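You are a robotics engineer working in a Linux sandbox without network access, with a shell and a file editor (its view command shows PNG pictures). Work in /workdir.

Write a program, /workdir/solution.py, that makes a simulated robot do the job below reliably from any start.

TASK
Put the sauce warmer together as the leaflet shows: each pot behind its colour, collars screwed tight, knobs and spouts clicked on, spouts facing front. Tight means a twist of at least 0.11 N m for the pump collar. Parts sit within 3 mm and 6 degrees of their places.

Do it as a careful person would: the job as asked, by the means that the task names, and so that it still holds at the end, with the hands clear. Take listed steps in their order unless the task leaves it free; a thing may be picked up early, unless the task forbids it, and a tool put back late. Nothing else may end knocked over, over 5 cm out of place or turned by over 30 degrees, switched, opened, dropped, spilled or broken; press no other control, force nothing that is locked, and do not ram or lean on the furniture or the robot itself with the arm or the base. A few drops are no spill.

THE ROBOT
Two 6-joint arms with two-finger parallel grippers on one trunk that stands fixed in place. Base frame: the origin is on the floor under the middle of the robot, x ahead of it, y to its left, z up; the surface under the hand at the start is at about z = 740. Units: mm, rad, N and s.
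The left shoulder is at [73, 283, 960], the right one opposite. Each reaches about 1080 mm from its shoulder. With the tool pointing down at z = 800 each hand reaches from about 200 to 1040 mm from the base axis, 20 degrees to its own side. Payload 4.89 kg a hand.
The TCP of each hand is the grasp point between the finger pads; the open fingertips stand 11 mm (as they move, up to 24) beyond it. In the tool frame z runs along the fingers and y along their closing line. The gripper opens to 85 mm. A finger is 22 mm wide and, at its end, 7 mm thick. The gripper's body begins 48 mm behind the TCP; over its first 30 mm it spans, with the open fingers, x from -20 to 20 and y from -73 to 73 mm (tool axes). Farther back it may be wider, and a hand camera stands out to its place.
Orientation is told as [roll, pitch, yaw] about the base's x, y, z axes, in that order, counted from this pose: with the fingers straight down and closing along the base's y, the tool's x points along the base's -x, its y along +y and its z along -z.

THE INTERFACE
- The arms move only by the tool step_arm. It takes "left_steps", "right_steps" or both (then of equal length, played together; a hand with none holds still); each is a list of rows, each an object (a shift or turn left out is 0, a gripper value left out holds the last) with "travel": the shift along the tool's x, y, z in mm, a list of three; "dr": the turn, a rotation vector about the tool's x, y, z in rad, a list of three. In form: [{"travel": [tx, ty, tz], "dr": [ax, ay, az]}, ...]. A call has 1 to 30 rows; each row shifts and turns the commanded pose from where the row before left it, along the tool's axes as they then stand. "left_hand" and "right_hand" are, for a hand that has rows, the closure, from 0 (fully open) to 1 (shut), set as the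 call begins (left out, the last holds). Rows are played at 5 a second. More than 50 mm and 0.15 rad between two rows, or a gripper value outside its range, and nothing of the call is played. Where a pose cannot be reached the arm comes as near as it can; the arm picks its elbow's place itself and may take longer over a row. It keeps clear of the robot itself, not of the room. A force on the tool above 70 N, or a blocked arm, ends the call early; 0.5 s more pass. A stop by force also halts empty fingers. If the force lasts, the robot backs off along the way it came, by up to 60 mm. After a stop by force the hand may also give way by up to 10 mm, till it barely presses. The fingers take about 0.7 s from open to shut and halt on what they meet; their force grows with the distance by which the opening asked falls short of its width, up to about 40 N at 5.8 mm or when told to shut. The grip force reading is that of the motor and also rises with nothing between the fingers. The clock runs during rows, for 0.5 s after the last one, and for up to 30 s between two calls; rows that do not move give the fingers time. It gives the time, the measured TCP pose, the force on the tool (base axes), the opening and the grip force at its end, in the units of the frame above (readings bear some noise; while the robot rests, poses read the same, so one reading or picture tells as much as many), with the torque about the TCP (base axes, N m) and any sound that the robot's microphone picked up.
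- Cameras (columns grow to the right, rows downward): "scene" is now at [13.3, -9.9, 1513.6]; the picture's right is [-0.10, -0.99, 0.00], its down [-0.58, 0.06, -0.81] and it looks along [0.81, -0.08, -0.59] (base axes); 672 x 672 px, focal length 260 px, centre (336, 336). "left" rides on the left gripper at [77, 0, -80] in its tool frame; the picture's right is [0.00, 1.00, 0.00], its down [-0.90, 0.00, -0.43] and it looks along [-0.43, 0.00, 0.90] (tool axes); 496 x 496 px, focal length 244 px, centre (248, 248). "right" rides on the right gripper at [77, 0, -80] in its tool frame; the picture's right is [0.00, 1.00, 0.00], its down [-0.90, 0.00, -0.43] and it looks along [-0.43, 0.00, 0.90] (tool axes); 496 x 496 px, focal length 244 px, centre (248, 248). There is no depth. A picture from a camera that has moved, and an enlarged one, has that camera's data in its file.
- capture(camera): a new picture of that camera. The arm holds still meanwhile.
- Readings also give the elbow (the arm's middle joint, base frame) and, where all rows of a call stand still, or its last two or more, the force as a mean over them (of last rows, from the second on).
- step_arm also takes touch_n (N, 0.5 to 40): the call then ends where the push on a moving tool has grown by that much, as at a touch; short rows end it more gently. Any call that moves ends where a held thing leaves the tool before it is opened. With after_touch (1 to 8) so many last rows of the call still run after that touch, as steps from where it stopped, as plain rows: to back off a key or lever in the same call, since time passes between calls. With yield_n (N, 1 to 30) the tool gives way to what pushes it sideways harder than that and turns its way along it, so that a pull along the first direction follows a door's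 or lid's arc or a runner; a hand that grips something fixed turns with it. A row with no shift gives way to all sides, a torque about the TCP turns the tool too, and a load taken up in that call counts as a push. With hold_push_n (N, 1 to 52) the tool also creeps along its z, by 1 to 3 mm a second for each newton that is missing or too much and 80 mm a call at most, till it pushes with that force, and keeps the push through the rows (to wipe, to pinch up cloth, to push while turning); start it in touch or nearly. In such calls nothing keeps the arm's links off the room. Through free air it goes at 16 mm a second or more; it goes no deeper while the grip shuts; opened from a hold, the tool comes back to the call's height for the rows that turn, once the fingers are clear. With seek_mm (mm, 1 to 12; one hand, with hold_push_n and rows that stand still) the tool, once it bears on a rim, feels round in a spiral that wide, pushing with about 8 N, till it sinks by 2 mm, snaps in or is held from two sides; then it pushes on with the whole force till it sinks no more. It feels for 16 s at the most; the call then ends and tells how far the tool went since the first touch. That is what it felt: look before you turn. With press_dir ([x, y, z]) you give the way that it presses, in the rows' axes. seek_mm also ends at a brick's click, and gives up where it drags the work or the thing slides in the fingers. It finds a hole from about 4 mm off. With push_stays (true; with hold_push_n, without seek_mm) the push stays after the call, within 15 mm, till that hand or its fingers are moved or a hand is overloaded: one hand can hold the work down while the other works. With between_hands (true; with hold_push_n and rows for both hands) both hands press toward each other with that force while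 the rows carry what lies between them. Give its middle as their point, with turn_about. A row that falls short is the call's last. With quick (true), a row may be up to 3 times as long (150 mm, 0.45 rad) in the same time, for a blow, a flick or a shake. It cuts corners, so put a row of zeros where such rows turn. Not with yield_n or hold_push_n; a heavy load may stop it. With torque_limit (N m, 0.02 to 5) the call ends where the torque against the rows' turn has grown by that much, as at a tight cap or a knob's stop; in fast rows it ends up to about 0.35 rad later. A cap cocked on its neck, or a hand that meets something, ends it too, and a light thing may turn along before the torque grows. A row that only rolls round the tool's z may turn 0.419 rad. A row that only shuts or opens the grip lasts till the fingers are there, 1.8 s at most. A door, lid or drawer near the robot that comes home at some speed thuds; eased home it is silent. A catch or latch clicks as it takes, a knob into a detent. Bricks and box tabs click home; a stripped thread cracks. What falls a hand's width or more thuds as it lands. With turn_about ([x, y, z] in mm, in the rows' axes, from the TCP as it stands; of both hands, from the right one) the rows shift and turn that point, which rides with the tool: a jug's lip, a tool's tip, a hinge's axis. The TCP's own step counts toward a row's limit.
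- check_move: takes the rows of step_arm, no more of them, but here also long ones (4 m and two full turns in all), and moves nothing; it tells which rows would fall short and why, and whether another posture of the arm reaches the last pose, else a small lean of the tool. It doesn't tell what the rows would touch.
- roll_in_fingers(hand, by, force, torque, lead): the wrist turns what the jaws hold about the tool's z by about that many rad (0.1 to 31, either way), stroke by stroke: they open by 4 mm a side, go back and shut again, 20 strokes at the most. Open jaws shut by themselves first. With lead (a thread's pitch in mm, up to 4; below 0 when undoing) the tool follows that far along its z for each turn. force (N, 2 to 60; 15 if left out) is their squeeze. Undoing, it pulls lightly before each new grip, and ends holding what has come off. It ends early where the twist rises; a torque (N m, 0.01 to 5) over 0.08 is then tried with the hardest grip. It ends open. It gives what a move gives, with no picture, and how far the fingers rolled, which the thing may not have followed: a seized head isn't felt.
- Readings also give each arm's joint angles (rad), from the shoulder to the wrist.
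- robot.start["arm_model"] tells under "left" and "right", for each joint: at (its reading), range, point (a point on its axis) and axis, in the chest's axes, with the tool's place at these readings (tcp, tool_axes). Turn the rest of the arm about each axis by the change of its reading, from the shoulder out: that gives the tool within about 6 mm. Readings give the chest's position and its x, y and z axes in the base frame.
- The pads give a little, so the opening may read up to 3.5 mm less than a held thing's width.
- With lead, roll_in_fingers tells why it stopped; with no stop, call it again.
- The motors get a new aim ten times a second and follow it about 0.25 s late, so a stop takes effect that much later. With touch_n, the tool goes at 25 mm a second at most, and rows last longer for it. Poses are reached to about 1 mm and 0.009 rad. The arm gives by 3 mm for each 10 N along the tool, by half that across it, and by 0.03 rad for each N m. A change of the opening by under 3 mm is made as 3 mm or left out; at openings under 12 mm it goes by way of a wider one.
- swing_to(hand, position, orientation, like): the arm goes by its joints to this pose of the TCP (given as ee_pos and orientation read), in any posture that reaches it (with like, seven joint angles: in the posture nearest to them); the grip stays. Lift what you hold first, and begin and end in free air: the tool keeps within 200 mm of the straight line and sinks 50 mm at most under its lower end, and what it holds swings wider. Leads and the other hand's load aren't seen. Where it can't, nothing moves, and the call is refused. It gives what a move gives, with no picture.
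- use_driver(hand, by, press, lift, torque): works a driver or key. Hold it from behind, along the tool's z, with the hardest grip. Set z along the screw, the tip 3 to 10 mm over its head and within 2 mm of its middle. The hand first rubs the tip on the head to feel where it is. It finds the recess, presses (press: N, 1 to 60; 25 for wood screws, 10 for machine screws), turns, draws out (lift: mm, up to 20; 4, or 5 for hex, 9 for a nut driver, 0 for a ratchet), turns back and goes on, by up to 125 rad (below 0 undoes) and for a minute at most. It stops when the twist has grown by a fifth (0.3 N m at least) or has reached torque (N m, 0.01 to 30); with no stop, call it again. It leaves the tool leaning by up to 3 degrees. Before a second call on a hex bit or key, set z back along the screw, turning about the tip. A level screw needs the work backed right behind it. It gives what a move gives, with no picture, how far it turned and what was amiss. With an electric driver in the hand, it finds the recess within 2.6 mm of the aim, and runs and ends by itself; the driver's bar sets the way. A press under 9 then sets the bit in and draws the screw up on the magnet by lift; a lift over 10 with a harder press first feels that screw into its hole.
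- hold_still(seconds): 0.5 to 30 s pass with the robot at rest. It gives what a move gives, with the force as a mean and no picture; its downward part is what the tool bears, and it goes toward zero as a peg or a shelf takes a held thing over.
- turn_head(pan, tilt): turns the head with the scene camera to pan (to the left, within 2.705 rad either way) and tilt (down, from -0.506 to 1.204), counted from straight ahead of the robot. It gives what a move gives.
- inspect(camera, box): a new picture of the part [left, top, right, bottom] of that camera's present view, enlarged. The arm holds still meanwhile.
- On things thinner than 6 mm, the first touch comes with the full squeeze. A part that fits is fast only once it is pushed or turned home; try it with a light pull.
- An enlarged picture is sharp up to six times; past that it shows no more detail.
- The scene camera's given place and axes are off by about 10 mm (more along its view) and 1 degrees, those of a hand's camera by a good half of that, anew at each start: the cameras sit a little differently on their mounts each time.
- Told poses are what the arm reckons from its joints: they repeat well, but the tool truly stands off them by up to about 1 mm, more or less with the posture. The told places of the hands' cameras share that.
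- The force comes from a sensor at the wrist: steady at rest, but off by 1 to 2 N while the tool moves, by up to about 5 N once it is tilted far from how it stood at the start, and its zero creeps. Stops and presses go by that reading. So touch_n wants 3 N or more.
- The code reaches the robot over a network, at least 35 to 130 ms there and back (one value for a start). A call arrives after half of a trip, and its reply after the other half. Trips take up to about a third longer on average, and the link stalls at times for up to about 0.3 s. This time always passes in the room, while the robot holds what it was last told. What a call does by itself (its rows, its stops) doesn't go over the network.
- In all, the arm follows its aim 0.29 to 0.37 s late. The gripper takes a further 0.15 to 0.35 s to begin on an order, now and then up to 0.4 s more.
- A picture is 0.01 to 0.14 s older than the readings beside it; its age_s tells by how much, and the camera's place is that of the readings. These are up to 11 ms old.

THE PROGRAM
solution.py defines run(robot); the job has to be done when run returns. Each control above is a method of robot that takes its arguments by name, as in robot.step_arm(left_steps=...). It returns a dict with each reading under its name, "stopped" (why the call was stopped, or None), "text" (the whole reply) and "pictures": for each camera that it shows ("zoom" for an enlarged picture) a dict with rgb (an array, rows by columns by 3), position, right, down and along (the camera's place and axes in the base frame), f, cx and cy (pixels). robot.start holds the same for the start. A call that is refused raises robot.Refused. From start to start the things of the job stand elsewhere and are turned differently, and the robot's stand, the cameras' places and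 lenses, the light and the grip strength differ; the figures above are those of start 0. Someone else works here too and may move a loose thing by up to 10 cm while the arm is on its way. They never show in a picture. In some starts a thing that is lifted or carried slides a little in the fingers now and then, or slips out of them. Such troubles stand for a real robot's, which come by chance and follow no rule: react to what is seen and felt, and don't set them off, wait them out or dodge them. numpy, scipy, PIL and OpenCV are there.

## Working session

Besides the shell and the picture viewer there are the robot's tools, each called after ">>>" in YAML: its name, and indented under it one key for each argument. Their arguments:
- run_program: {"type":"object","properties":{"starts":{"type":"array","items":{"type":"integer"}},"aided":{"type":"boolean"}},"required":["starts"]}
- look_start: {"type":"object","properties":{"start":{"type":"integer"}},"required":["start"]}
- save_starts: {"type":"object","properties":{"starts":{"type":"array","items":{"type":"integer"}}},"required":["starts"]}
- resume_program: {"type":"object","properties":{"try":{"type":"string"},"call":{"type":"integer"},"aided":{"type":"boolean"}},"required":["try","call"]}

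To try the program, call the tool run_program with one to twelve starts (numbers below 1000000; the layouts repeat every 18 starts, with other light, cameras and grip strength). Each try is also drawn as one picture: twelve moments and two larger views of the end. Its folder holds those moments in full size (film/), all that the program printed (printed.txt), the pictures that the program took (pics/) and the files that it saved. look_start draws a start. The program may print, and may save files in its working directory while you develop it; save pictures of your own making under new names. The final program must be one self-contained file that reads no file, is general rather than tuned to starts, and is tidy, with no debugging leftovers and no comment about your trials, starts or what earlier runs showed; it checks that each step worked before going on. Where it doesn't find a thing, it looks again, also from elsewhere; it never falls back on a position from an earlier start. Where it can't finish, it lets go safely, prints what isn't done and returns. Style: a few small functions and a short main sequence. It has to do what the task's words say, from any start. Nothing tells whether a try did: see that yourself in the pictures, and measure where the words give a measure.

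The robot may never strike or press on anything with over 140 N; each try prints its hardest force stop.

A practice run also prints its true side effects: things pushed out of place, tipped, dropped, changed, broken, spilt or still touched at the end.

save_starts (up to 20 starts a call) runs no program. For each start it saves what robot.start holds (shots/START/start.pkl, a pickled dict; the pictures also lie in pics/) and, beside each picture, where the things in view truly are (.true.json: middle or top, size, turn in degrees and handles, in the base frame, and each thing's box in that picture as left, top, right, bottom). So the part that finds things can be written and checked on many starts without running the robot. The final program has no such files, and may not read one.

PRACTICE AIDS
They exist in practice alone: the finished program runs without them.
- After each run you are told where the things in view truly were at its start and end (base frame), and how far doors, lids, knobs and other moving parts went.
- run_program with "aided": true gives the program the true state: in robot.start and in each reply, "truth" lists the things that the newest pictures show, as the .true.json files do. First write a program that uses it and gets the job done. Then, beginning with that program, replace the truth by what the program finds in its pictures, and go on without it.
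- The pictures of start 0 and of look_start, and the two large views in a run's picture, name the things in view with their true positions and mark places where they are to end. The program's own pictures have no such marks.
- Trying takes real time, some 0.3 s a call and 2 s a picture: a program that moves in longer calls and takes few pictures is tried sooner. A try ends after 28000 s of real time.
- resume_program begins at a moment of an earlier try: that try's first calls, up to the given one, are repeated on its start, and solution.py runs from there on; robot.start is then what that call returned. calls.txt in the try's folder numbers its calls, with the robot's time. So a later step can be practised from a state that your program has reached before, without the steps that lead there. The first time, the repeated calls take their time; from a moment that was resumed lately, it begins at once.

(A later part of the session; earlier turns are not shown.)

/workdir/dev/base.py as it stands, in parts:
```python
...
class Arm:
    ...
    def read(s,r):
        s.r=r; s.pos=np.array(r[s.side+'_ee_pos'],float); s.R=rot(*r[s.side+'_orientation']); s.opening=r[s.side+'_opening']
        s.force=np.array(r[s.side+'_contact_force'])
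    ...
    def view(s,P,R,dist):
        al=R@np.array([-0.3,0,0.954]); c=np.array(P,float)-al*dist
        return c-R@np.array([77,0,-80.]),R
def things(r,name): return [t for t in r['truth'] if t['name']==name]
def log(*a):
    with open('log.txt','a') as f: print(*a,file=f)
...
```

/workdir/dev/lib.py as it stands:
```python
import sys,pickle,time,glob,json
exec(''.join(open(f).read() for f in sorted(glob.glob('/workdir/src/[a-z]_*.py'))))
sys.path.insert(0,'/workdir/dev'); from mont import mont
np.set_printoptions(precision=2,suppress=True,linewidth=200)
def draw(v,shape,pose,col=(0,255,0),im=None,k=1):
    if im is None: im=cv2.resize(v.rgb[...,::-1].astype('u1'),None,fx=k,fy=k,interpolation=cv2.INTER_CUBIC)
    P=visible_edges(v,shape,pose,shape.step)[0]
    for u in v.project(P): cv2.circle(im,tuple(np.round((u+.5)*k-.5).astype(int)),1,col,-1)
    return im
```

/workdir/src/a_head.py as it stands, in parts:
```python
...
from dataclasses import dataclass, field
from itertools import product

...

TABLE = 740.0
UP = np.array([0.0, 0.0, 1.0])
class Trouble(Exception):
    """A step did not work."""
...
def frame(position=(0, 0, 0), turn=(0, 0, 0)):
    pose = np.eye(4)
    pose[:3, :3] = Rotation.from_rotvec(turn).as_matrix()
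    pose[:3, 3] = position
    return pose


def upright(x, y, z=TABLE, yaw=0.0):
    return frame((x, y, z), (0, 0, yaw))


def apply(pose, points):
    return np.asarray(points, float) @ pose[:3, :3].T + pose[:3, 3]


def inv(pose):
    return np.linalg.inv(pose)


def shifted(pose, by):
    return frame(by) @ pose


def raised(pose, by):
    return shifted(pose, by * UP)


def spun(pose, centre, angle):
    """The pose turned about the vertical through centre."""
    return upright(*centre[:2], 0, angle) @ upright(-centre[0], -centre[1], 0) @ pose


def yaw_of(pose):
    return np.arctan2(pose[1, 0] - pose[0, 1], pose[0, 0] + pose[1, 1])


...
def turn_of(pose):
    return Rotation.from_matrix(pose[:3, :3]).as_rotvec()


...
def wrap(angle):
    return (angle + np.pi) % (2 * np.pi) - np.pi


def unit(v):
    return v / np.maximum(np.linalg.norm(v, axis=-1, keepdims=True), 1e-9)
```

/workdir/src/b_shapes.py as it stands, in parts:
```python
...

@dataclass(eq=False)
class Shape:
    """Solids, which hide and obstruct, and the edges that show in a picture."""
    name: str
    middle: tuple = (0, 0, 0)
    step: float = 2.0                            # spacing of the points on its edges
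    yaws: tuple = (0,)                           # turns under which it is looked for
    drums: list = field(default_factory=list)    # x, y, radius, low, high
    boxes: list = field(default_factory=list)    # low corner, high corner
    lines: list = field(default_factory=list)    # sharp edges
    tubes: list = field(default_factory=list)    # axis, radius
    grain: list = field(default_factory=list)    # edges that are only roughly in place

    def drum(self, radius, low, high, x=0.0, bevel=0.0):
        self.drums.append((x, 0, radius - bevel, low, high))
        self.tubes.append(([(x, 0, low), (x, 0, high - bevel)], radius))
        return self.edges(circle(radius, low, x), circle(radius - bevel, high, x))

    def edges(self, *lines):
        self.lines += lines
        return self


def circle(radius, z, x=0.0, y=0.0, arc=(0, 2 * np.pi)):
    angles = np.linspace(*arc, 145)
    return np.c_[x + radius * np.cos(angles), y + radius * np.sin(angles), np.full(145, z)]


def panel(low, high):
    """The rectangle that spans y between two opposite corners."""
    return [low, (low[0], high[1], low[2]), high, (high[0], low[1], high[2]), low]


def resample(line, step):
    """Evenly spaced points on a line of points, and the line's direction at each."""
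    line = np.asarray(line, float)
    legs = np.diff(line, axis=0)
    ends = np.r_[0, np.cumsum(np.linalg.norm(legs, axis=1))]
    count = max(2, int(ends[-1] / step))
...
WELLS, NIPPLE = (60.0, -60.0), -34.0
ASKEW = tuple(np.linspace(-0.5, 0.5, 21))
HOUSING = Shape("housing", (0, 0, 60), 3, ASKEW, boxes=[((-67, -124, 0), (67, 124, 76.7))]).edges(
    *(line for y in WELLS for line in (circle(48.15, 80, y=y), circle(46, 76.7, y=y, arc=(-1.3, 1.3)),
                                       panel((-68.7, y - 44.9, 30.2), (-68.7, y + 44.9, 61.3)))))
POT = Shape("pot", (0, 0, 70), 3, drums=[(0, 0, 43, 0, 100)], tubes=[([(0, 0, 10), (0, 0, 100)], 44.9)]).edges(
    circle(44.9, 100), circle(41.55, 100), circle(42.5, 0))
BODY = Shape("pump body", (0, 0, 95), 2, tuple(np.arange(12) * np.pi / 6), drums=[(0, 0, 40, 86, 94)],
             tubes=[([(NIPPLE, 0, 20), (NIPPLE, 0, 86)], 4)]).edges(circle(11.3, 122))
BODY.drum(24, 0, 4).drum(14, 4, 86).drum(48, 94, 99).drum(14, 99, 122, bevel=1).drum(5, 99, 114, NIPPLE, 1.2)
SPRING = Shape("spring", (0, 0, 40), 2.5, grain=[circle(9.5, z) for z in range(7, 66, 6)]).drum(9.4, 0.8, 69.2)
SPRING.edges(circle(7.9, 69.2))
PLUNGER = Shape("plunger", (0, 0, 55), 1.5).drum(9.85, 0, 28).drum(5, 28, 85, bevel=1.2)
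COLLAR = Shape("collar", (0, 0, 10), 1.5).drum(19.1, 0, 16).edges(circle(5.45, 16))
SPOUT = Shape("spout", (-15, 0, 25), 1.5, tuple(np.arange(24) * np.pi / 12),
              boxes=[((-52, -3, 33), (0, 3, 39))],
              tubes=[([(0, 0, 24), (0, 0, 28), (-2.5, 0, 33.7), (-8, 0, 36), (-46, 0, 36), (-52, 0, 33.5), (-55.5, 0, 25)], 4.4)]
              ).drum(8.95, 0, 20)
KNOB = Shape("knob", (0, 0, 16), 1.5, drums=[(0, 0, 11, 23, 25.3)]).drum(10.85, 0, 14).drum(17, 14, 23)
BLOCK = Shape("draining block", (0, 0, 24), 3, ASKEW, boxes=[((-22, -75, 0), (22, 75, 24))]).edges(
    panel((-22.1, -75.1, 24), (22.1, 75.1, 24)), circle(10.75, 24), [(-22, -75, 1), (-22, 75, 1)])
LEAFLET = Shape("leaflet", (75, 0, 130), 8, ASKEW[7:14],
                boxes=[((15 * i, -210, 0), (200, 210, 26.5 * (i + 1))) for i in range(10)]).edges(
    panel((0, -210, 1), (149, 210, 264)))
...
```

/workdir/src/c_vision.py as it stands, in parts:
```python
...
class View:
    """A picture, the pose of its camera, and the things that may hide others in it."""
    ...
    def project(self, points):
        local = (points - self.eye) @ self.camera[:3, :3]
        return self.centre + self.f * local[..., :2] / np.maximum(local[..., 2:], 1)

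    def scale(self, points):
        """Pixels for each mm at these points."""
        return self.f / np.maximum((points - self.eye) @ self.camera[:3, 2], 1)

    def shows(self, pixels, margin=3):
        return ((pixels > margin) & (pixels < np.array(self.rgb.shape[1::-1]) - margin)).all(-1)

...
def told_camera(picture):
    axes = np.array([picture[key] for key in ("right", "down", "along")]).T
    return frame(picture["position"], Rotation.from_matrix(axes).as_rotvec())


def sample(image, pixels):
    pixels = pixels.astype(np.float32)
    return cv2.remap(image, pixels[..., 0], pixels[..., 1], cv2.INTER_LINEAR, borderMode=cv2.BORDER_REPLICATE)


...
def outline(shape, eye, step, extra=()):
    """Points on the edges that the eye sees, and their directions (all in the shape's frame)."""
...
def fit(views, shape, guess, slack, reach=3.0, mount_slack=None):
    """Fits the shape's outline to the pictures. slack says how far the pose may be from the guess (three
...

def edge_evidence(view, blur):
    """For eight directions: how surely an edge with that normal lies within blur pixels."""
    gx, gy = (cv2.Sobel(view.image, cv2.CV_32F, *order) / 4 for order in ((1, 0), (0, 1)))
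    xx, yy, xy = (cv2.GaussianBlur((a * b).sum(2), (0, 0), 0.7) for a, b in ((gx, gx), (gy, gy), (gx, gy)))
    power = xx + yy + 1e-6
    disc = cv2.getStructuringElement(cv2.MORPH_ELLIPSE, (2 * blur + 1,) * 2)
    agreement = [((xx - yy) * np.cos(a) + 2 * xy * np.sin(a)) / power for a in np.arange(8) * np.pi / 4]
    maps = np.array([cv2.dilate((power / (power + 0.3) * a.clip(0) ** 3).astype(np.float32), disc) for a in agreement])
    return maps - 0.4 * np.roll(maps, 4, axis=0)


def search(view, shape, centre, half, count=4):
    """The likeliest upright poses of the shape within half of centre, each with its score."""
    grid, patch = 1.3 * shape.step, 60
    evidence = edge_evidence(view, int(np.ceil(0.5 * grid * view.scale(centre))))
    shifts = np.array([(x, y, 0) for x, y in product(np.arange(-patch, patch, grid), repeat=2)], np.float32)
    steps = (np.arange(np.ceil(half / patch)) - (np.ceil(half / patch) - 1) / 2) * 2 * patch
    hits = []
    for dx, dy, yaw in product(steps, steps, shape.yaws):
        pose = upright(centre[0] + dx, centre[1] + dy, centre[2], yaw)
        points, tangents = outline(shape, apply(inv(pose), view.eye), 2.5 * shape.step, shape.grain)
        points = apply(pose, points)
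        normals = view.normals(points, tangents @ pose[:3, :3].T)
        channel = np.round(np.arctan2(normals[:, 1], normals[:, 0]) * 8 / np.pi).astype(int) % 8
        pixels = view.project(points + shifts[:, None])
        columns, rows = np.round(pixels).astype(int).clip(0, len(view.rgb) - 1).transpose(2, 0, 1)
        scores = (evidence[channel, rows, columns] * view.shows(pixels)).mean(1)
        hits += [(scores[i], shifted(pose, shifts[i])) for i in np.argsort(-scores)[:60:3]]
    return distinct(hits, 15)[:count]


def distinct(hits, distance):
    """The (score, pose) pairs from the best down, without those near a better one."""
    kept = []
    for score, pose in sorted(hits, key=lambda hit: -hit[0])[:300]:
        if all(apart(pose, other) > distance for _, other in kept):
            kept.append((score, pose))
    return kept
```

```bash
cd /workdir && python3 - <<'E'
s=open('/workdir/src/b_shapes.py').read()
s=s.replace("""    yaws: tuple = (0,)                           # turns under which it is looked for
""","""    yaws: tuple = (0,)                           # turns under which it is looked for; one if it is round
""")
s=s.replace("ASKEW = tuple(np.linspace(-0.5, 0.5, 21))","ASKEW, ANY = tuple(np.linspace(-0.56, 0.56, 15)), tuple(np.arange(24) * np.pi / 12)")
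s=s.replace("tuple(np.arange(12) * np.pi / 6)","ANY").replace("1.5, tuple(np.arange(24) * np.pi / 12),\n              boxes","1.5, ANY, boxes").replace("ASKEW[7:14]","ASKEW[4:11]")
s=s.replace('Shape("pump body", (0, 0, 95)','Shape("pump body", (0, 0, 105)').replace('Shape("spring", (0, 0, 40)','Shape("spring", (0, 0, 55)').replace('Shape("plunger", (0, 0, 55)','Shape("plunger", (0, 0, 65)').replace('Shape("pot", (0, 0, 70)','Shape("pot", (0, 0, 90)').replace('Shape("spout", (-15, 0, 25)','Shape("spout", (0, 0, 15)')
s=s.replace("""        self.lines += lines
        return self
""","""        self.lines += lines
        return self

    @cached_property
    def solids(self):
        \"\"\"Points on the surface of each solid.\"\"\"
        drums = [np.vstack([circle(radius, z, x, y)[::4] for z in spaced(low, high, 12)])
                 for x, y, radius, low, high in self.drums]
        return drums + [np.array([p for p in product(*map(spaced, low, high)) if np.isclose(p, [low, high]).any()])
                        for low, high in self.boxes]

    @cached_property
    def cloud(self):
        return np.vstack(self.solids)


def spaced(low, high, most=8):
    return np.linspace(low, high, min(int(np.ceil((high - low) / most)), 14) + 1)
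""")
s=s.replace('''

@dataclass(eq=False)
class Thing:
    shape: Shape
    pose: np.ndarray
''','''

def fingertip(width):
    """How far the fingertips stand beyond the TCP at this opening."""
    return np.sqrt(57.15 ** 2 - (width / 2 - 5.5) ** 2) - 32.8


@lru_cache
def hand_shape(least, most):
    """The hand in the tool frame, with the room that its fingers take between two openings."""
    end = fingertip(least)
    boxes = [((-20, -73, -90), (20, 73, -48)), ((58, -35, -130), (100, 35, -82)), ((-55, -40, -240), (40, 40, -88))]
    for half, thick, back, front in ((11, 7, end - 6, end), (11, 14, end - 40, end - 6), (18, 26, -48, end - 40)):
        near, far = least / 2, most / 2 + thick
        boxes += [((-half, near, back), (half, far, front)), ((-half, -far, back), (half, -near, front))]
    return Shape("hand", boxes=boxes)


@dataclass(eq=False)
class Thing:
    shape: Shape
    pose: np.ndarray
    colour: np.ndarray = None

    @property
    def cloud(self):
        return apply(self.pose, self.shape.cloud)

    @property
    def place(self):
        return self.pose[:3, 3]
''')
open('/workdir/src/b_shapes.py','w').write(s)
s=open('/workdir/src/a_head.py').read()
s=s.replace("from itertools import product","from functools import cached_property, lru_cache\nfrom itertools import product")
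open('/workdir/src/a_head.py','w').write(s)
s=open('/workdir/src/c_vision.py').read()
i=s.index("def search(view"); j=s.index("def distinct(")
s=s[:i]+'''def search(view, shape, centre, half, yaws):
    """The likeliest upright poses of the shape within half of centre, each with its score."""
    grid, patch = 1.3 * shape.step, min(half, 60)
    evidence = edge_evidence(view, int(np.ceil(0.5 * grid * view.scale(centre))))
    shifts = np.array([(x, y, 0) for x, y in product(np.arange(-patch, patch, grid), repeat=2)])
    steps = (np.arange(np.ceil(half / patch)) - (np.ceil(half / patch) - 1) / 2) * 2 * patch
    hits = []
    for dx, dy, yaw in product(steps, steps, yaws):
        pose = upright(centre[0] + dx, centre[1] + dy, centre[2], yaw)
        points, tangents = outline(shape, apply(inv(pose), view.eye), 2.5 * shape.step, shape.grain)
        points = apply(pose, points)
        normals = view.normals(points, tangents @ pose[:3, :3].T)
        channel = np.round(np.arctan2(normals[:, 1], normals[:, 0]) * 8 / np.pi).astype(int) % 8
        pixels = view.project(points + shifts[:, None])
        columns, rows = np.round(pixels).astype(int).clip(0, len(view.rgb) - 1).transpose(2, 0, 1)
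        scores = (evidence[channel, rows, columns] * view.shows(pixels)).mean(1)
        hits += [(scores[i], shifted(pose, shifts[i])) for i in np.argsort(-scores)[:60:3]]
    return distinct(hits, 15)


'''+s[j:]+'''

def settle(views, shape, guess, reach=3.0, loose=1.0):
    """Fits a resting thing; loose says how far its height and lean may be off the guess."""
    slack = (6, 6, loose, 0.01 * loose, 0.01 * loose, 0.2 * (len(shape.yaws) > 1))
    return fit(views, shape, guess, slack, reach)


def spot(view, shape, centre, half):
    """Upright things of this shape near centre, the surest first, each with its sureness."""
    hits = []
    for _, pose in search(view, shape, centre, half, (0,) if shape is BODY else shape.yaws)[:4]:
        score, pose = search(view, shape, pose[:3, 3], 5, shape.yaws)[0]
        pose, quality = settle([view], shape, pose, loose=0)
        hits.append((score * quality, pose))
    return distinct(hits, 15)


def colour_at(view, points):
    return np.log(np.median(sample(view.rgb, view.project(points)[None])[0], 0) + 5)


class Camera:
    """Takes enlarged pictures; its owner keeps camera (its pose) up to date."""

    def __init__(self, robot, name, picture):
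        self.robot, self.name, self.first = robot, name, picture

    def look(self, points, blockers=(), margin=8):
        whole, size = View(self.first, self.camera), len(self.first["rgb"])
        pixels, margin = whole.project(points), margin * whole.scale(points.mean(0))
        low, high = (pixels.min(0) - margin).clip(0, size), (pixels.max(0) + margin).clip(0, size)
        side = int(np.clip(max(high - low), size / 10, size))
        left, top = (int(edge) for edge in ((low + high - side) / 2).clip(0, size - side))
        reply = self.robot.inspect(camera=self.name, box=[left, top, left + side, top + side])
        return View(reply["pictures"]["zoom"], self.camera, blockers)


class Head(Camera):
    def __init__(self, robot):
        robot.turn_head(pan=0.1, tilt=0.72)
        super().__init__(robot, "scene", robot.capture(camera="scene")["pictures"]["scene"])
        self.camera = told_camera(self.first)
'''
s=s.replace('''    evidence = edge_evidence(view, int(np.ceil(0.5 * grid * view.scale(centre))))
''','''    evidence = edge_evidence(view, int(np.ceil(0.5 * grid * view.scale(centre))))
''').replace("def edge_evidence(","@lru_cache(2)\ndef edge_evidence(")
open('/workdir/src/c_vision.py','w').write(s)
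E
cat > src/d_arm.py <<'E'


# ---------------------------------------------------------------- the arms

def tool_pose(tips, yaw, tilt, width):
    """The tool with its fingertips at tips, closing on the level and leaning forward by tilt."""
    return frame(tips, yaw * UP) @ frame(turn=(0, np.pi - tilt, 0)) @ frame((0, 0, -fingertip(width)))


def facing(pose):
    """The tool's yaw."""
    return np.arctan2(-pose[0, 1], pose[1, 1])


def between(start, end, stride):
    """Poses from start (left out) to end; the tool turns by way of facing forward."""
    swing = facing(end) - facing(start)
    swing = swing if abs(wrap(swing)) > 0.5 else wrap(swing)
    rest = turn_of(inv(start) @ upright(0, 0, 0, -swing) @ end)
    shift = end[:3, 3] - start[:3, 3]
    count = int(max(np.linalg.norm(shift) / stride, (abs(swing) + np.linalg.norm(rest)) / 0.14)) + 1
    return [shifted(spun(start @ frame(turn=rest * s), start[:3, 3], swing * s), shift * s)
            for s in np.arange(1, count + 1) / count]


class Arm(Camera):
    def __init__(self, robot, side):
        super().__init__(robot, side, robot.start["pictures"][side])
        self.sign = 1 if side == "left" else -1
        self.shoulder = np.array([60, 420 * self.sign, 960])
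        self.home = tool_pose((380, 600 * self.sign, 1030), 0, 0, 0)
        self.held, self.hold, self.heard = None, None, ""
        self.note(robot.start)
        self.mount = inv(self.pose) @ told_camera(self.first)

    def note(self, reply):
        turn = Rotation.from_euler("xyz", reply[self.name + "_orientation"]).as_rotvec()
        self.pose = frame(reply[self.name + "_ee_pos"], turn) @ frame(turn=(0, np.pi, 0))
        self.opening, self.twist = reply[self.name + "_opening"], reply[self.name + "_moment"][2]
        self.heard += reply["text"]
        if self.held:
            self.held.pose = self.pose @ self.hold

    @property
    def camera(self):
        return self.pose @ self.mount

    @property
    def hand(self):
        width = int(np.clip(self.opening, 0, 85))
        return Thing(hand_shape(width, width + 1), self.pose)

    def heading(self, point):
        return np.arctan2(*(point - self.shoulder)[1::-1])

    def slack(self, pose):
        """By how many mm the arm could still stretch at this tool pose; below 0 it is out of reach."""
        along = pose[:3, 2]
        wrist = pose[:3, 3] - 242 * along - self.shoulder
        plane = np.arctan2(wrist[1], wrist[0]) + self.sign * np.arcsin(min(1, 134 / np.hypot(*wrist[:2])))
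        ahead = np.array([np.cos(plane), np.sin(plane), 0])
        link = unit(np.cross(along, np.cross(UP, ahead)))
        roll = np.arctan2(np.cross(link, pose[:3, 0]) @ along, -link @ pose[:3, 0])
        if abs(roll) > 2.85 or abs(facing(pose)) > 2.85:
            return -1
        return 806 - np.hypot((wrist - 100 * link) @ ahead, wrist[2] - 100 * link[2])

    def play(self, rows, **options):
        """Plays the rows and tells whether they were stopped."""
        for first in range(0, len(rows), 30):
            reply = self.robot.step_arm(**{self.name + "_steps": rows[first:first + 30]}, **options)
            self.note(reply)
            if reply["stopped"]:
                return True
        return False

    def move(self, *goals, stride=40, **options):
        """Goes straight from goal to goal and tells whether it was stopped."""
        rows, at = [], self.pose
        for goal in goals:
            for pose in between(at, goal, stride):
                step = inv(at) @ pose
                rows.append({"travel": step[:3, 3].round(1).tolist(), "dr": turn_of(step).tolist()})
                at = at @ frame(rows[-1]["travel"], rows[-1]["dr"])
        return self.play(rows + [{}], **options)

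    def go(self, *goals, stride=40):
        """Moves through free air."""
        if self.move(*goals, stride=stride) or np.linalg.norm((self.pose - goals[-1])[:3, 3]) > 12:
            raise Trouble("the arm did not get where it was sent")

    def feel(self, goal, force=4):
        """Moves slowly until the goal or a touch, and tells whether it touched."""
        return self.move(goal, stride=3, touch_n=force)

    def grip(self, width):
        self.play([{}], **{self.name + "_hand": float(np.clip(1 - width / 85, 0, 1))})

    def take(self, thing):
        self.held, self.hold = thing, inv(self.pose) @ thing.pose

    def release(self, width):
        self.held = None
        self.grip(width)

    def carrying(self, pose):
        """The tool pose that brings the held thing to this pose."""
        return pose @ inv(self.hold)
E
cat > src/e_plan.py <<'E'


# ---------------------------------------------------------------- planning

class Relief:
    """The heights of the things on the table, each widened by a margin."""
    CORNER, SIZE = np.array([100, -1000]), (2000, 1300)

    def __init__(self, things, margin, above=0.0):
        self.heights = np.full(self.SIZE, TABLE, np.float32)
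        solids = [apply(thing.pose, solid) for thing in things for solid in thing.shape.solids]
        for solid in sorted(solids, key=lambda points: points[:, 2].max()):
            hull, top = cv2.convexHull(np.round(solid[:, :2] - self.CORNER).astype(np.int32)), solid[:, 2].max() + above
            cv2.fillConvexPoly(self.heights, hull, top)
            cv2.polylines(self.heights, [hull], True, top, 2 * margin)

    def headroom(self, points):
        x, y = np.round(points[:, :2] - self.CORNER).astype(int).clip(0, np.array(self.SIZE[::-1]) - 1).T
        return points[:, 2] - self.heights[y, x]


class Room:
    """Judges tool poses among these things."""

    def __init__(self, things):
        self.tight, self.wide = Relief(things, 2, 0.5), Relief(things, 16, 10)

    def cost(self, arm, pose, hand, rise):
        """What speaks against this pose and the rise from it; infinite if it cannot be taken."""
        slack = min(arm.slack(pose), arm.slack(raised(pose, rise)))
        points = apply(pose, hand.cloud)
        if slack < 0 or self.tight.headroom(points).min() < 0:
            return np.inf
        crowding = np.sqrt(np.mean(self.wide.headroom(points) < 0))
        sideways = abs(wrap(facing(pose) - arm.heading(pose[:3, 3])))
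        return 4 * crowding + max(0, 1 - slack / 30) + 0.12 * sideways + 0.5 * np.arccos(min(1, -pose[2, 2]))


def route(arm, goal, things):
    """Poses that lead up, over all things and down to the goal."""
    relief = Relief([thing for thing in things if thing is not arm.held], 25)
    cloud = np.vstack([arm.hand.shape.cloud] + ([apply(arm.hold, arm.held.shape.cloud)] if arm.held else []))
    line = [arm.pose] + between(arm.pose, goal, 38)
    for bow in (0, 50, 100, 160):
        way = [shifted(pose, (-bow * np.sin(np.pi * i / (len(line) - 1)), 0, 0)) for i, pose in enumerate(line)]
        need = np.array([pose[2, 3] + max(18 - relief.headroom(points).min(), CRUISE - points[:, 2].min())
                         for pose in way for points in [apply(pose, cloud)]])
        level = np.minimum(np.maximum.accumulate(need), np.maximum.accumulate(need[::-1])[::-1])
        level = np.maximum(level, np.linspace(max(level[0], arm.pose[2, 3]), max(level[-1], goal[2, 3]), len(way)))
        way = [raised(pose, z - pose[2, 3]) for pose, z in zip(way, level)]
        if min(map(arm.slack, way[1:])) > -8:
            return [way[0], *way, way[-1], goal]
    raise Trouble("there is no clear way for the arm")


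@dataclass
class Step:
    """How one kind of part is held and where it goes."""
    shape: Shape
    width: float         # between the pads
    gape: float          # opening before and after
    low: float           # lowest point of the fingers above the part's foot
    into: Shape          # the part that takes it
    mouth: tuple         # where they first meet, on that part
    depth: float         # how far the hand then brings it down
    push: float          # N
    sinks: float = 0.0   # how much further down it ends
    aside: float = 0.0   # of the grip from the part's axis

    def grasp(self, yaw, tilt, side=1):
        """The tool pose in the part's frame."""
        ahead = 10 * np.tan(tilt) * bool(self.aside)
        tips = (ahead, side * self.aside, self.low + 11 * abs(np.sin(tilt)))
        return upright(0, 0, 0, yaw) @ tool_pose(tips, 0, tilt, self.width)


STEPS = {step.shape: step for step in (
    Step(POT, 4, 28, 75, HOUSING, (0, 0, 80), 68, 10, aside=43),
    Step(BODY, 28, 42, 101.5, POT, (0, 0, 100), 94, 14),
    Step(SPRING, 19, 40, 52, BODY, (0, 0, 122), 49, 4, sinks=69),
    Step(PLUNGER, 10, 34, 58, BODY, (0, 0, 122), 48, 5),
    Step(COLLAR, 38, 54, 3, PLUNGER, (0, 0, 85), 43, 6, sinks=6),
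    Step(SPOUT, 18, 34, 6, BODY, (NIPPLE, 0, 114), 15, 25),
    Step(KNOB, 34, 52, 6, PLUNGER, (0, 0, 85), 12, 25))}
TILTS = (0, 0.12, 0.25, 0.38, 0.5, 0.62, 0.75)


@dataclass
class Plan:
    cost: float
    arm: Arm
    part: Thing
    grasp: np.ndarray    # the tool in the part's frame
    spin: float          # by how much the part arrives turned from its goal


def plan_transfer(arms, things, part, goal, rise):
    """The best way to bring the part to the goal, which it reaches from so much higher up."""
    step, others = STEPS[part.shape], [thing for thing in things if thing is not part]
    there, here = Room(others), Room(others + [part] * (not step.aside))
    opened, opening = hand_shape(step.gape, step.gape), hand_shape(step.width, step.gape)
    yaws = np.array(ANY)
    spins = wrap(yaws - yaws[:, None])
    turning = {BODY: 2 + abs(spins), SPOUT: np.inf}.get(part.shape, 0.03 * abs(spins))
    plans = []
    for arm, tilt, side in product(arms, TILTS, (1, -1)[:1 + bool(step.aside)]):
        grasps = [step.grasp(yaw, tilt, side) for yaw in yaws]
        picks = [here.cost(arm, part.pose @ grasp, opened, CRUISE - part.place[2]) for grasp in grasps]
        puts = [there.cost(arm, goal @ grasp, opening, max(rise, CRUISE - goal[2, 3])) for grasp in grasps]
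        costs = np.add.outer(picks, puts) + np.where(abs(spins) < 0.01, 0, turning)
        pick, put = np.unravel_index(costs.argmin(), costs.shape)
        plans.append(Plan(costs[pick, put], arm, part, grasps[pick], spins[pick, put]))
    return min(plans, key=lambda plan: plan.cost)
E
sed -i 's/^TABLE = 740.0/TABLE = 740.0\nCRUISE = TABLE + 135    # whatever travels stays above this\nHOVER = 35              # a part waits so far above its place while the hand looks/' src/a_head.py
cat > dev/t2.py <<'E'
exec(open('/workdir/dev/lib.py').read())
class Rb: pass
def truth_things(tr):
    out=[];seen=set()
    for t in tr:
        key=(t['name'],tuple(t['centre']))
        if key in seen: continue
        seen.add(key); x,y,_=t['centre']; yaw=np.radians(t['yaw']+90); n=t['name']; z=t['foot_top_z'][0]
        sh=[s for k,s in dict(housing=HOUSING,pot=POT,body=BODY,spring=SPRING,plunger=PLUNGER,collar=COLLAR,spout=SPOUT,knob=KNOB,block=BLOCK).items() if k in n]
        if not sh: continue
        p=upright(x,y,z,yaw)
        if sh[0] is SPOUT: p=p@frame((25.5,0,0))
        if sh[0] is BLOCK: continue
        out.append(Thing(sh[0],p,n))
        if sh[0] is SPOUT: out.append(Thing(BLOCK,upright(x,y,740,yaw)@frame((25.5,-52*np.sign(y),0))))
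    return out
def layout(s):
    tr=[]
    for f in glob.glob(f'/workdir/shots/{s}/pics/*.true.json'):
        j=json.load(open(f)); tr+=j['things'] if isinstance(j,dict) else j
    r=Rb(); r.start=pickle.load(open(f'/workdir/shots/{s}/start.pkl','rb'))
    th=truth_things(tr); H=[t for t in th if t.shape is HOUSING][0]
    th.append(Thing(LEAFLET,upright(H.place[0]+(146 if s not in(4,8,10,16,17) else 165),H.place[1]-10)))
    return r,th,H
if __name__=='__main__':
  for s in map(int,sys.argv[1:]):
    r,th,H=layout(s); arms=[Arm(r,'left'),Arm(r,'right')]; seated=[{HOUSING:Thing(HOUSING,H.pose@frame((0,y,0)))} for y in WELLS]; out=[]
    for shape,step in STEPS.items():
        for w in (0,1):
            loose=[t for t in th if t.shape is shape and t not in seated[0].values()]
            if shape is POT: loose=[t for t in loose if ('brown' in t.colour)==(w==0)]
            if not loose: out.append(shape.name[:3]+'?'); continue
            goal=upright(*(apply(seated[w][step.into].pose,step.mouth)-step.depth*UP),yaw_of(H.pose))
            p=min((plan_transfer(arms,th,t,goal,step.depth+HOVER) for t in loose),key=lambda p:p.cost)
            out.append(f"{shape.name[-4:]}:{p.arm.name[0]}{np.arccos(-p.grasp[2,2]):.1f}/{p.cost:.1f}"+(f"@{p.spin:.1f}" if shape is BODY and abs(p.spin)>.01 else ''))
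            p.part.pose=raised(goal,-step.sinks); seated[w][shape]=p.part
    print(s,*out)
E
time python3 dev/t2.py $(seq 0 17)
```

```text
0 pot:r0.4/0.4 pot:l0.0/0.1 body:r0.4/1.5 body:l0.4/1.6 ring:l0.1/1.5 ring:r0.1/1.4 nger:l0.0/0.5 nger:r0.1/0.7 llar:l0.0/1.5 llar:l0.1/1.6 pout:l0.0/1.7 pout:r0.0/1.8 knob:l0.0/1.0 knob:r0.1/1.2
1 pot:l0.3/0.3 pot:l0.0/0.0 body:l0.1/1.5 body:r0.8/2.0 ring:l0.1/1.5 ring:l0.1/1.5 nger:l0.0/0.7 nger:l0.1/0.7 llar:l0.0/1.5 llar:l0.1/1.6 pout:l0.0/1.7 pout:l0.1/1.9 knob:l0.0/1.1 knob:l0.1/1.2
2 pot:r0.3/0.4 pot:l0.0/0.1 body:l0.0/1.5 body:r0.5/1.7 ring:l0.1/1.4 ring:l0.1/1.4 nger:l0.0/0.5 nger:r0.1/0.7 llar:l0.0/1.5 llar:l0.1/1.6 pout:l0.0/1.8 pout:r0.0/1.8 knob:l0.0/1.1 knob:r0.1/1.2
3 pot:l0.4/0.5 pot:l0.0/0.2 body:l0.5/1.5 body:l0.6/2.3 ring:l0.1/1.4 ring:l0.1/1.5 nger:l0.0/0.5 nger:l0.1/0.7 llar:l0.0/1.5 llar:l0.1/1.6 pout:l0.0/1.8 pout:l0.1/1.9 knob:lnan/1.0 knob:l0.1/1.2
4 pot:r0.3/0.3 pot:l0.0/0.1 body:l0.0/1.2 body:r0.6/2.0 ring:l0.3/1.5 ring:r0.1/1.5 nger:l0.0/0.5 nger:r0.1/0.7 llar:l0.0/1.5 llar:l0.1/1.5 pout:l0.0/1.7 pout:r0.0/1.7 knob:l0.0/1.1 knob:l0.1/1.2
5 pot:r0.4/0.4 pot:l0.0/0.1 body:l0.3/1.5 body:r0.4/1.5 ring:l0.1/1.4 ring:r0.3/1.4 nger:l0.0/0.5 nger:l0.3/0.8 llar:l0.0/1.5 llar:l0.1/1.6 pout:l0.0/1.8 pout:r0.0/1.7 knob:l0.0/1.0 knob:l0.1/1.2
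6 pot:r0.3/0.3 pot:l0.4/0.4 body:r0.5/4.6@-0.8 body:l0.6/5.1@1.3 ring:l0.3/1.4 ring:r0.3/1.6 nger:l0.3/0.8 nger:r0.3/0.8 llar:l0.3/1.7 llar:r0.1/1.7 pout:l0.0/1.7 pout:r0.0/1.8 knob:l0.3/1.3 knob:r0.1/1.2
7 pot:r0.4/0.4 pot:l0.1/0.1 body:r0.4/1.4 body:l0.3/1.6 ring:l0.1/1.4 ring:r0.3/1.4 nger:l0.0/0.5 nger:r0.1/0.7 llar:l0.0/1.5 llar:l0.1/1.6 pout:l0.0/1.8 pout:r0.0/1.8 knob:l0.0/1.1 knob:l0.1/1.2
8 pot:l0.5/0.5 pot:l0.0/0.0 body:l0.1/1.4 body:r0.3/1.5 ring:l0.1/1.5 ring:l0.3/1.6 nger:l0.0/0.5 nger:l0.0/0.6 llar:l0.0/1.5 llar:l0.0/1.5 pout:l0.0/1.7 pout:l0.0/1.8 knob:l0.0/1.1 knob:l0.0/1.1
9 pot:r0.5/0.5 pot:l0.4/0.4 body:l0.8/2.1 body:r0.8/5.1@-1.0 ring:l0.1/1.5 ring:r0.4/1.5 nger:l0.1/0.7 nger:r0.4/0.9 llar:l0.1/1.6 llar:l0.4/1.8 pout:l0.0/1.8 pout:r0.3/1.9 knob:l0.1/1.1 knob:r0.4/1.4
10 pot:r0.4/0.5 pot:l0.4/0.4 body:l0.3/1.3 body:r0.8/2.0 ring:r0.5/1.6 ring:l0.6/1.6 nger:l0.3/0.8 nger:r0.3/0.8 llar:l0.3/1.7 llar:r0.3/1.7 pout:l0.0/1.8 pout:r0.1/1.8 knob:l0.3/1.3 knob:r0.3/1.3
11 pot:r0.5/0.6 pot:l0.1/0.2 body:r0.5/1.5 body:l0.5/1.8 ring:l0.1/1.5 ring:r0.4/1.5 nger:l0.0/0.5 nger:l0.1/0.8 llar:l0.0/1.5 llar:l0.1/1.6 pout:l0.3/1.9 spo? knob:l0.0/1.0 knob:l0.1/1.2
12 pot:r0.4/0.4 pot:l0.4/0.4 body:l0.1/1.4 body:r0.4/1.7 ring:l0.1/1.5 ring:r0.4/1.5 nger:l0.1/0.8 nger:r0.4/0.9 llar:l0.1/1.5 llar:r0.3/1.7 pout:l0.0/1.8 pout:r0.1/1.8 knob:l0.1/1.1 knob:r0.3/1.4
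13 pot:r0.1/0.2 pot:l0.4/0.4 body:l0.6/1.8 body:r0.3/2.1 ring:l0.1/1.4 ring:l0.5/1.6 nger:l0.1/0.7 nger:r0.3/0.8 llar:l0.1/1.6 llar:r0.1/1.6 pout:r0.1/1.8 pout:l0.4/2.1 knob:l0.1/1.1 knob:r0.1/1.2
14 pot:r0.3/0.3 pot:l0.4/0.4 body:l0.3/1.4 body:r0.1/1.6 ring:r0.3/1.4 ring:l0.4/1.6 nger:l0.3/0.8 nger:r0.1/0.7 llar:l0.1/1.5 llar:r0.1/1.7 pout:l0.0/1.7 pout:r0.0/1.7 knob:l0.1/1.2 knob:r0.1/1.2
15 pot:l0.6/0.7 pot:l0.1/0.1 body:l0.6/4.4@-0.5 body:r0.6/1.8 ring:l0.1/1.4 ring:l0.4/1.5 nger:l0.1/0.7 nger:l0.3/0.9 llar:l0.1/1.6 llar:l0.1/1.6 pout:l0.0/1.7 pout:l0.4/2.0 knob:l0.1/1.2 knob:l0.1/1.3
16 pot:l0.5/0.5 pot:l0.3/0.3 body:l0.4/1.4 body:r0.8/2.9 ring:l0.1/1.6 ring:r0.4/1.5 nger:l0.1/0.7 nger:l0.3/0.8 llar:l0.1/1.5 llar:l0.3/1.7 pout:l0.0/1.7 pout:r0.3/1.9 knob:l0.1/1.2 knob:l0.3/1.4
17 pot:l0.5/0.5 pot:l0.0/0.2 body:l0.0/1.8 body:r0.4/1.5 ring:r0.8/1.8 ring:l0.0/inf nger:l0.0/0.5 nger:l0.3/0.8 llar:l0.0/1.5 llar:l0.1/1.6 pout:l0.0/1.7 pout:l0.3/1.9 knob:l0.0/1.0 knob:l0.1/1.2/workdir/dev/t2.py:35: RuntimeWarning: invalid value encountered in arccos
  out.append(f"{shape.name[-4:]}:{p.arm.name[0]}{np.arccos(-p.grasp[2,2]):.1f}/{p.cost:.1f}"+(f"@{p.spin:.1f}" if shape is BODY and abs(p.spin)>.01 else ''))

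real	1m14.576s
user	1m12.045s
sys	0m1.506s
```

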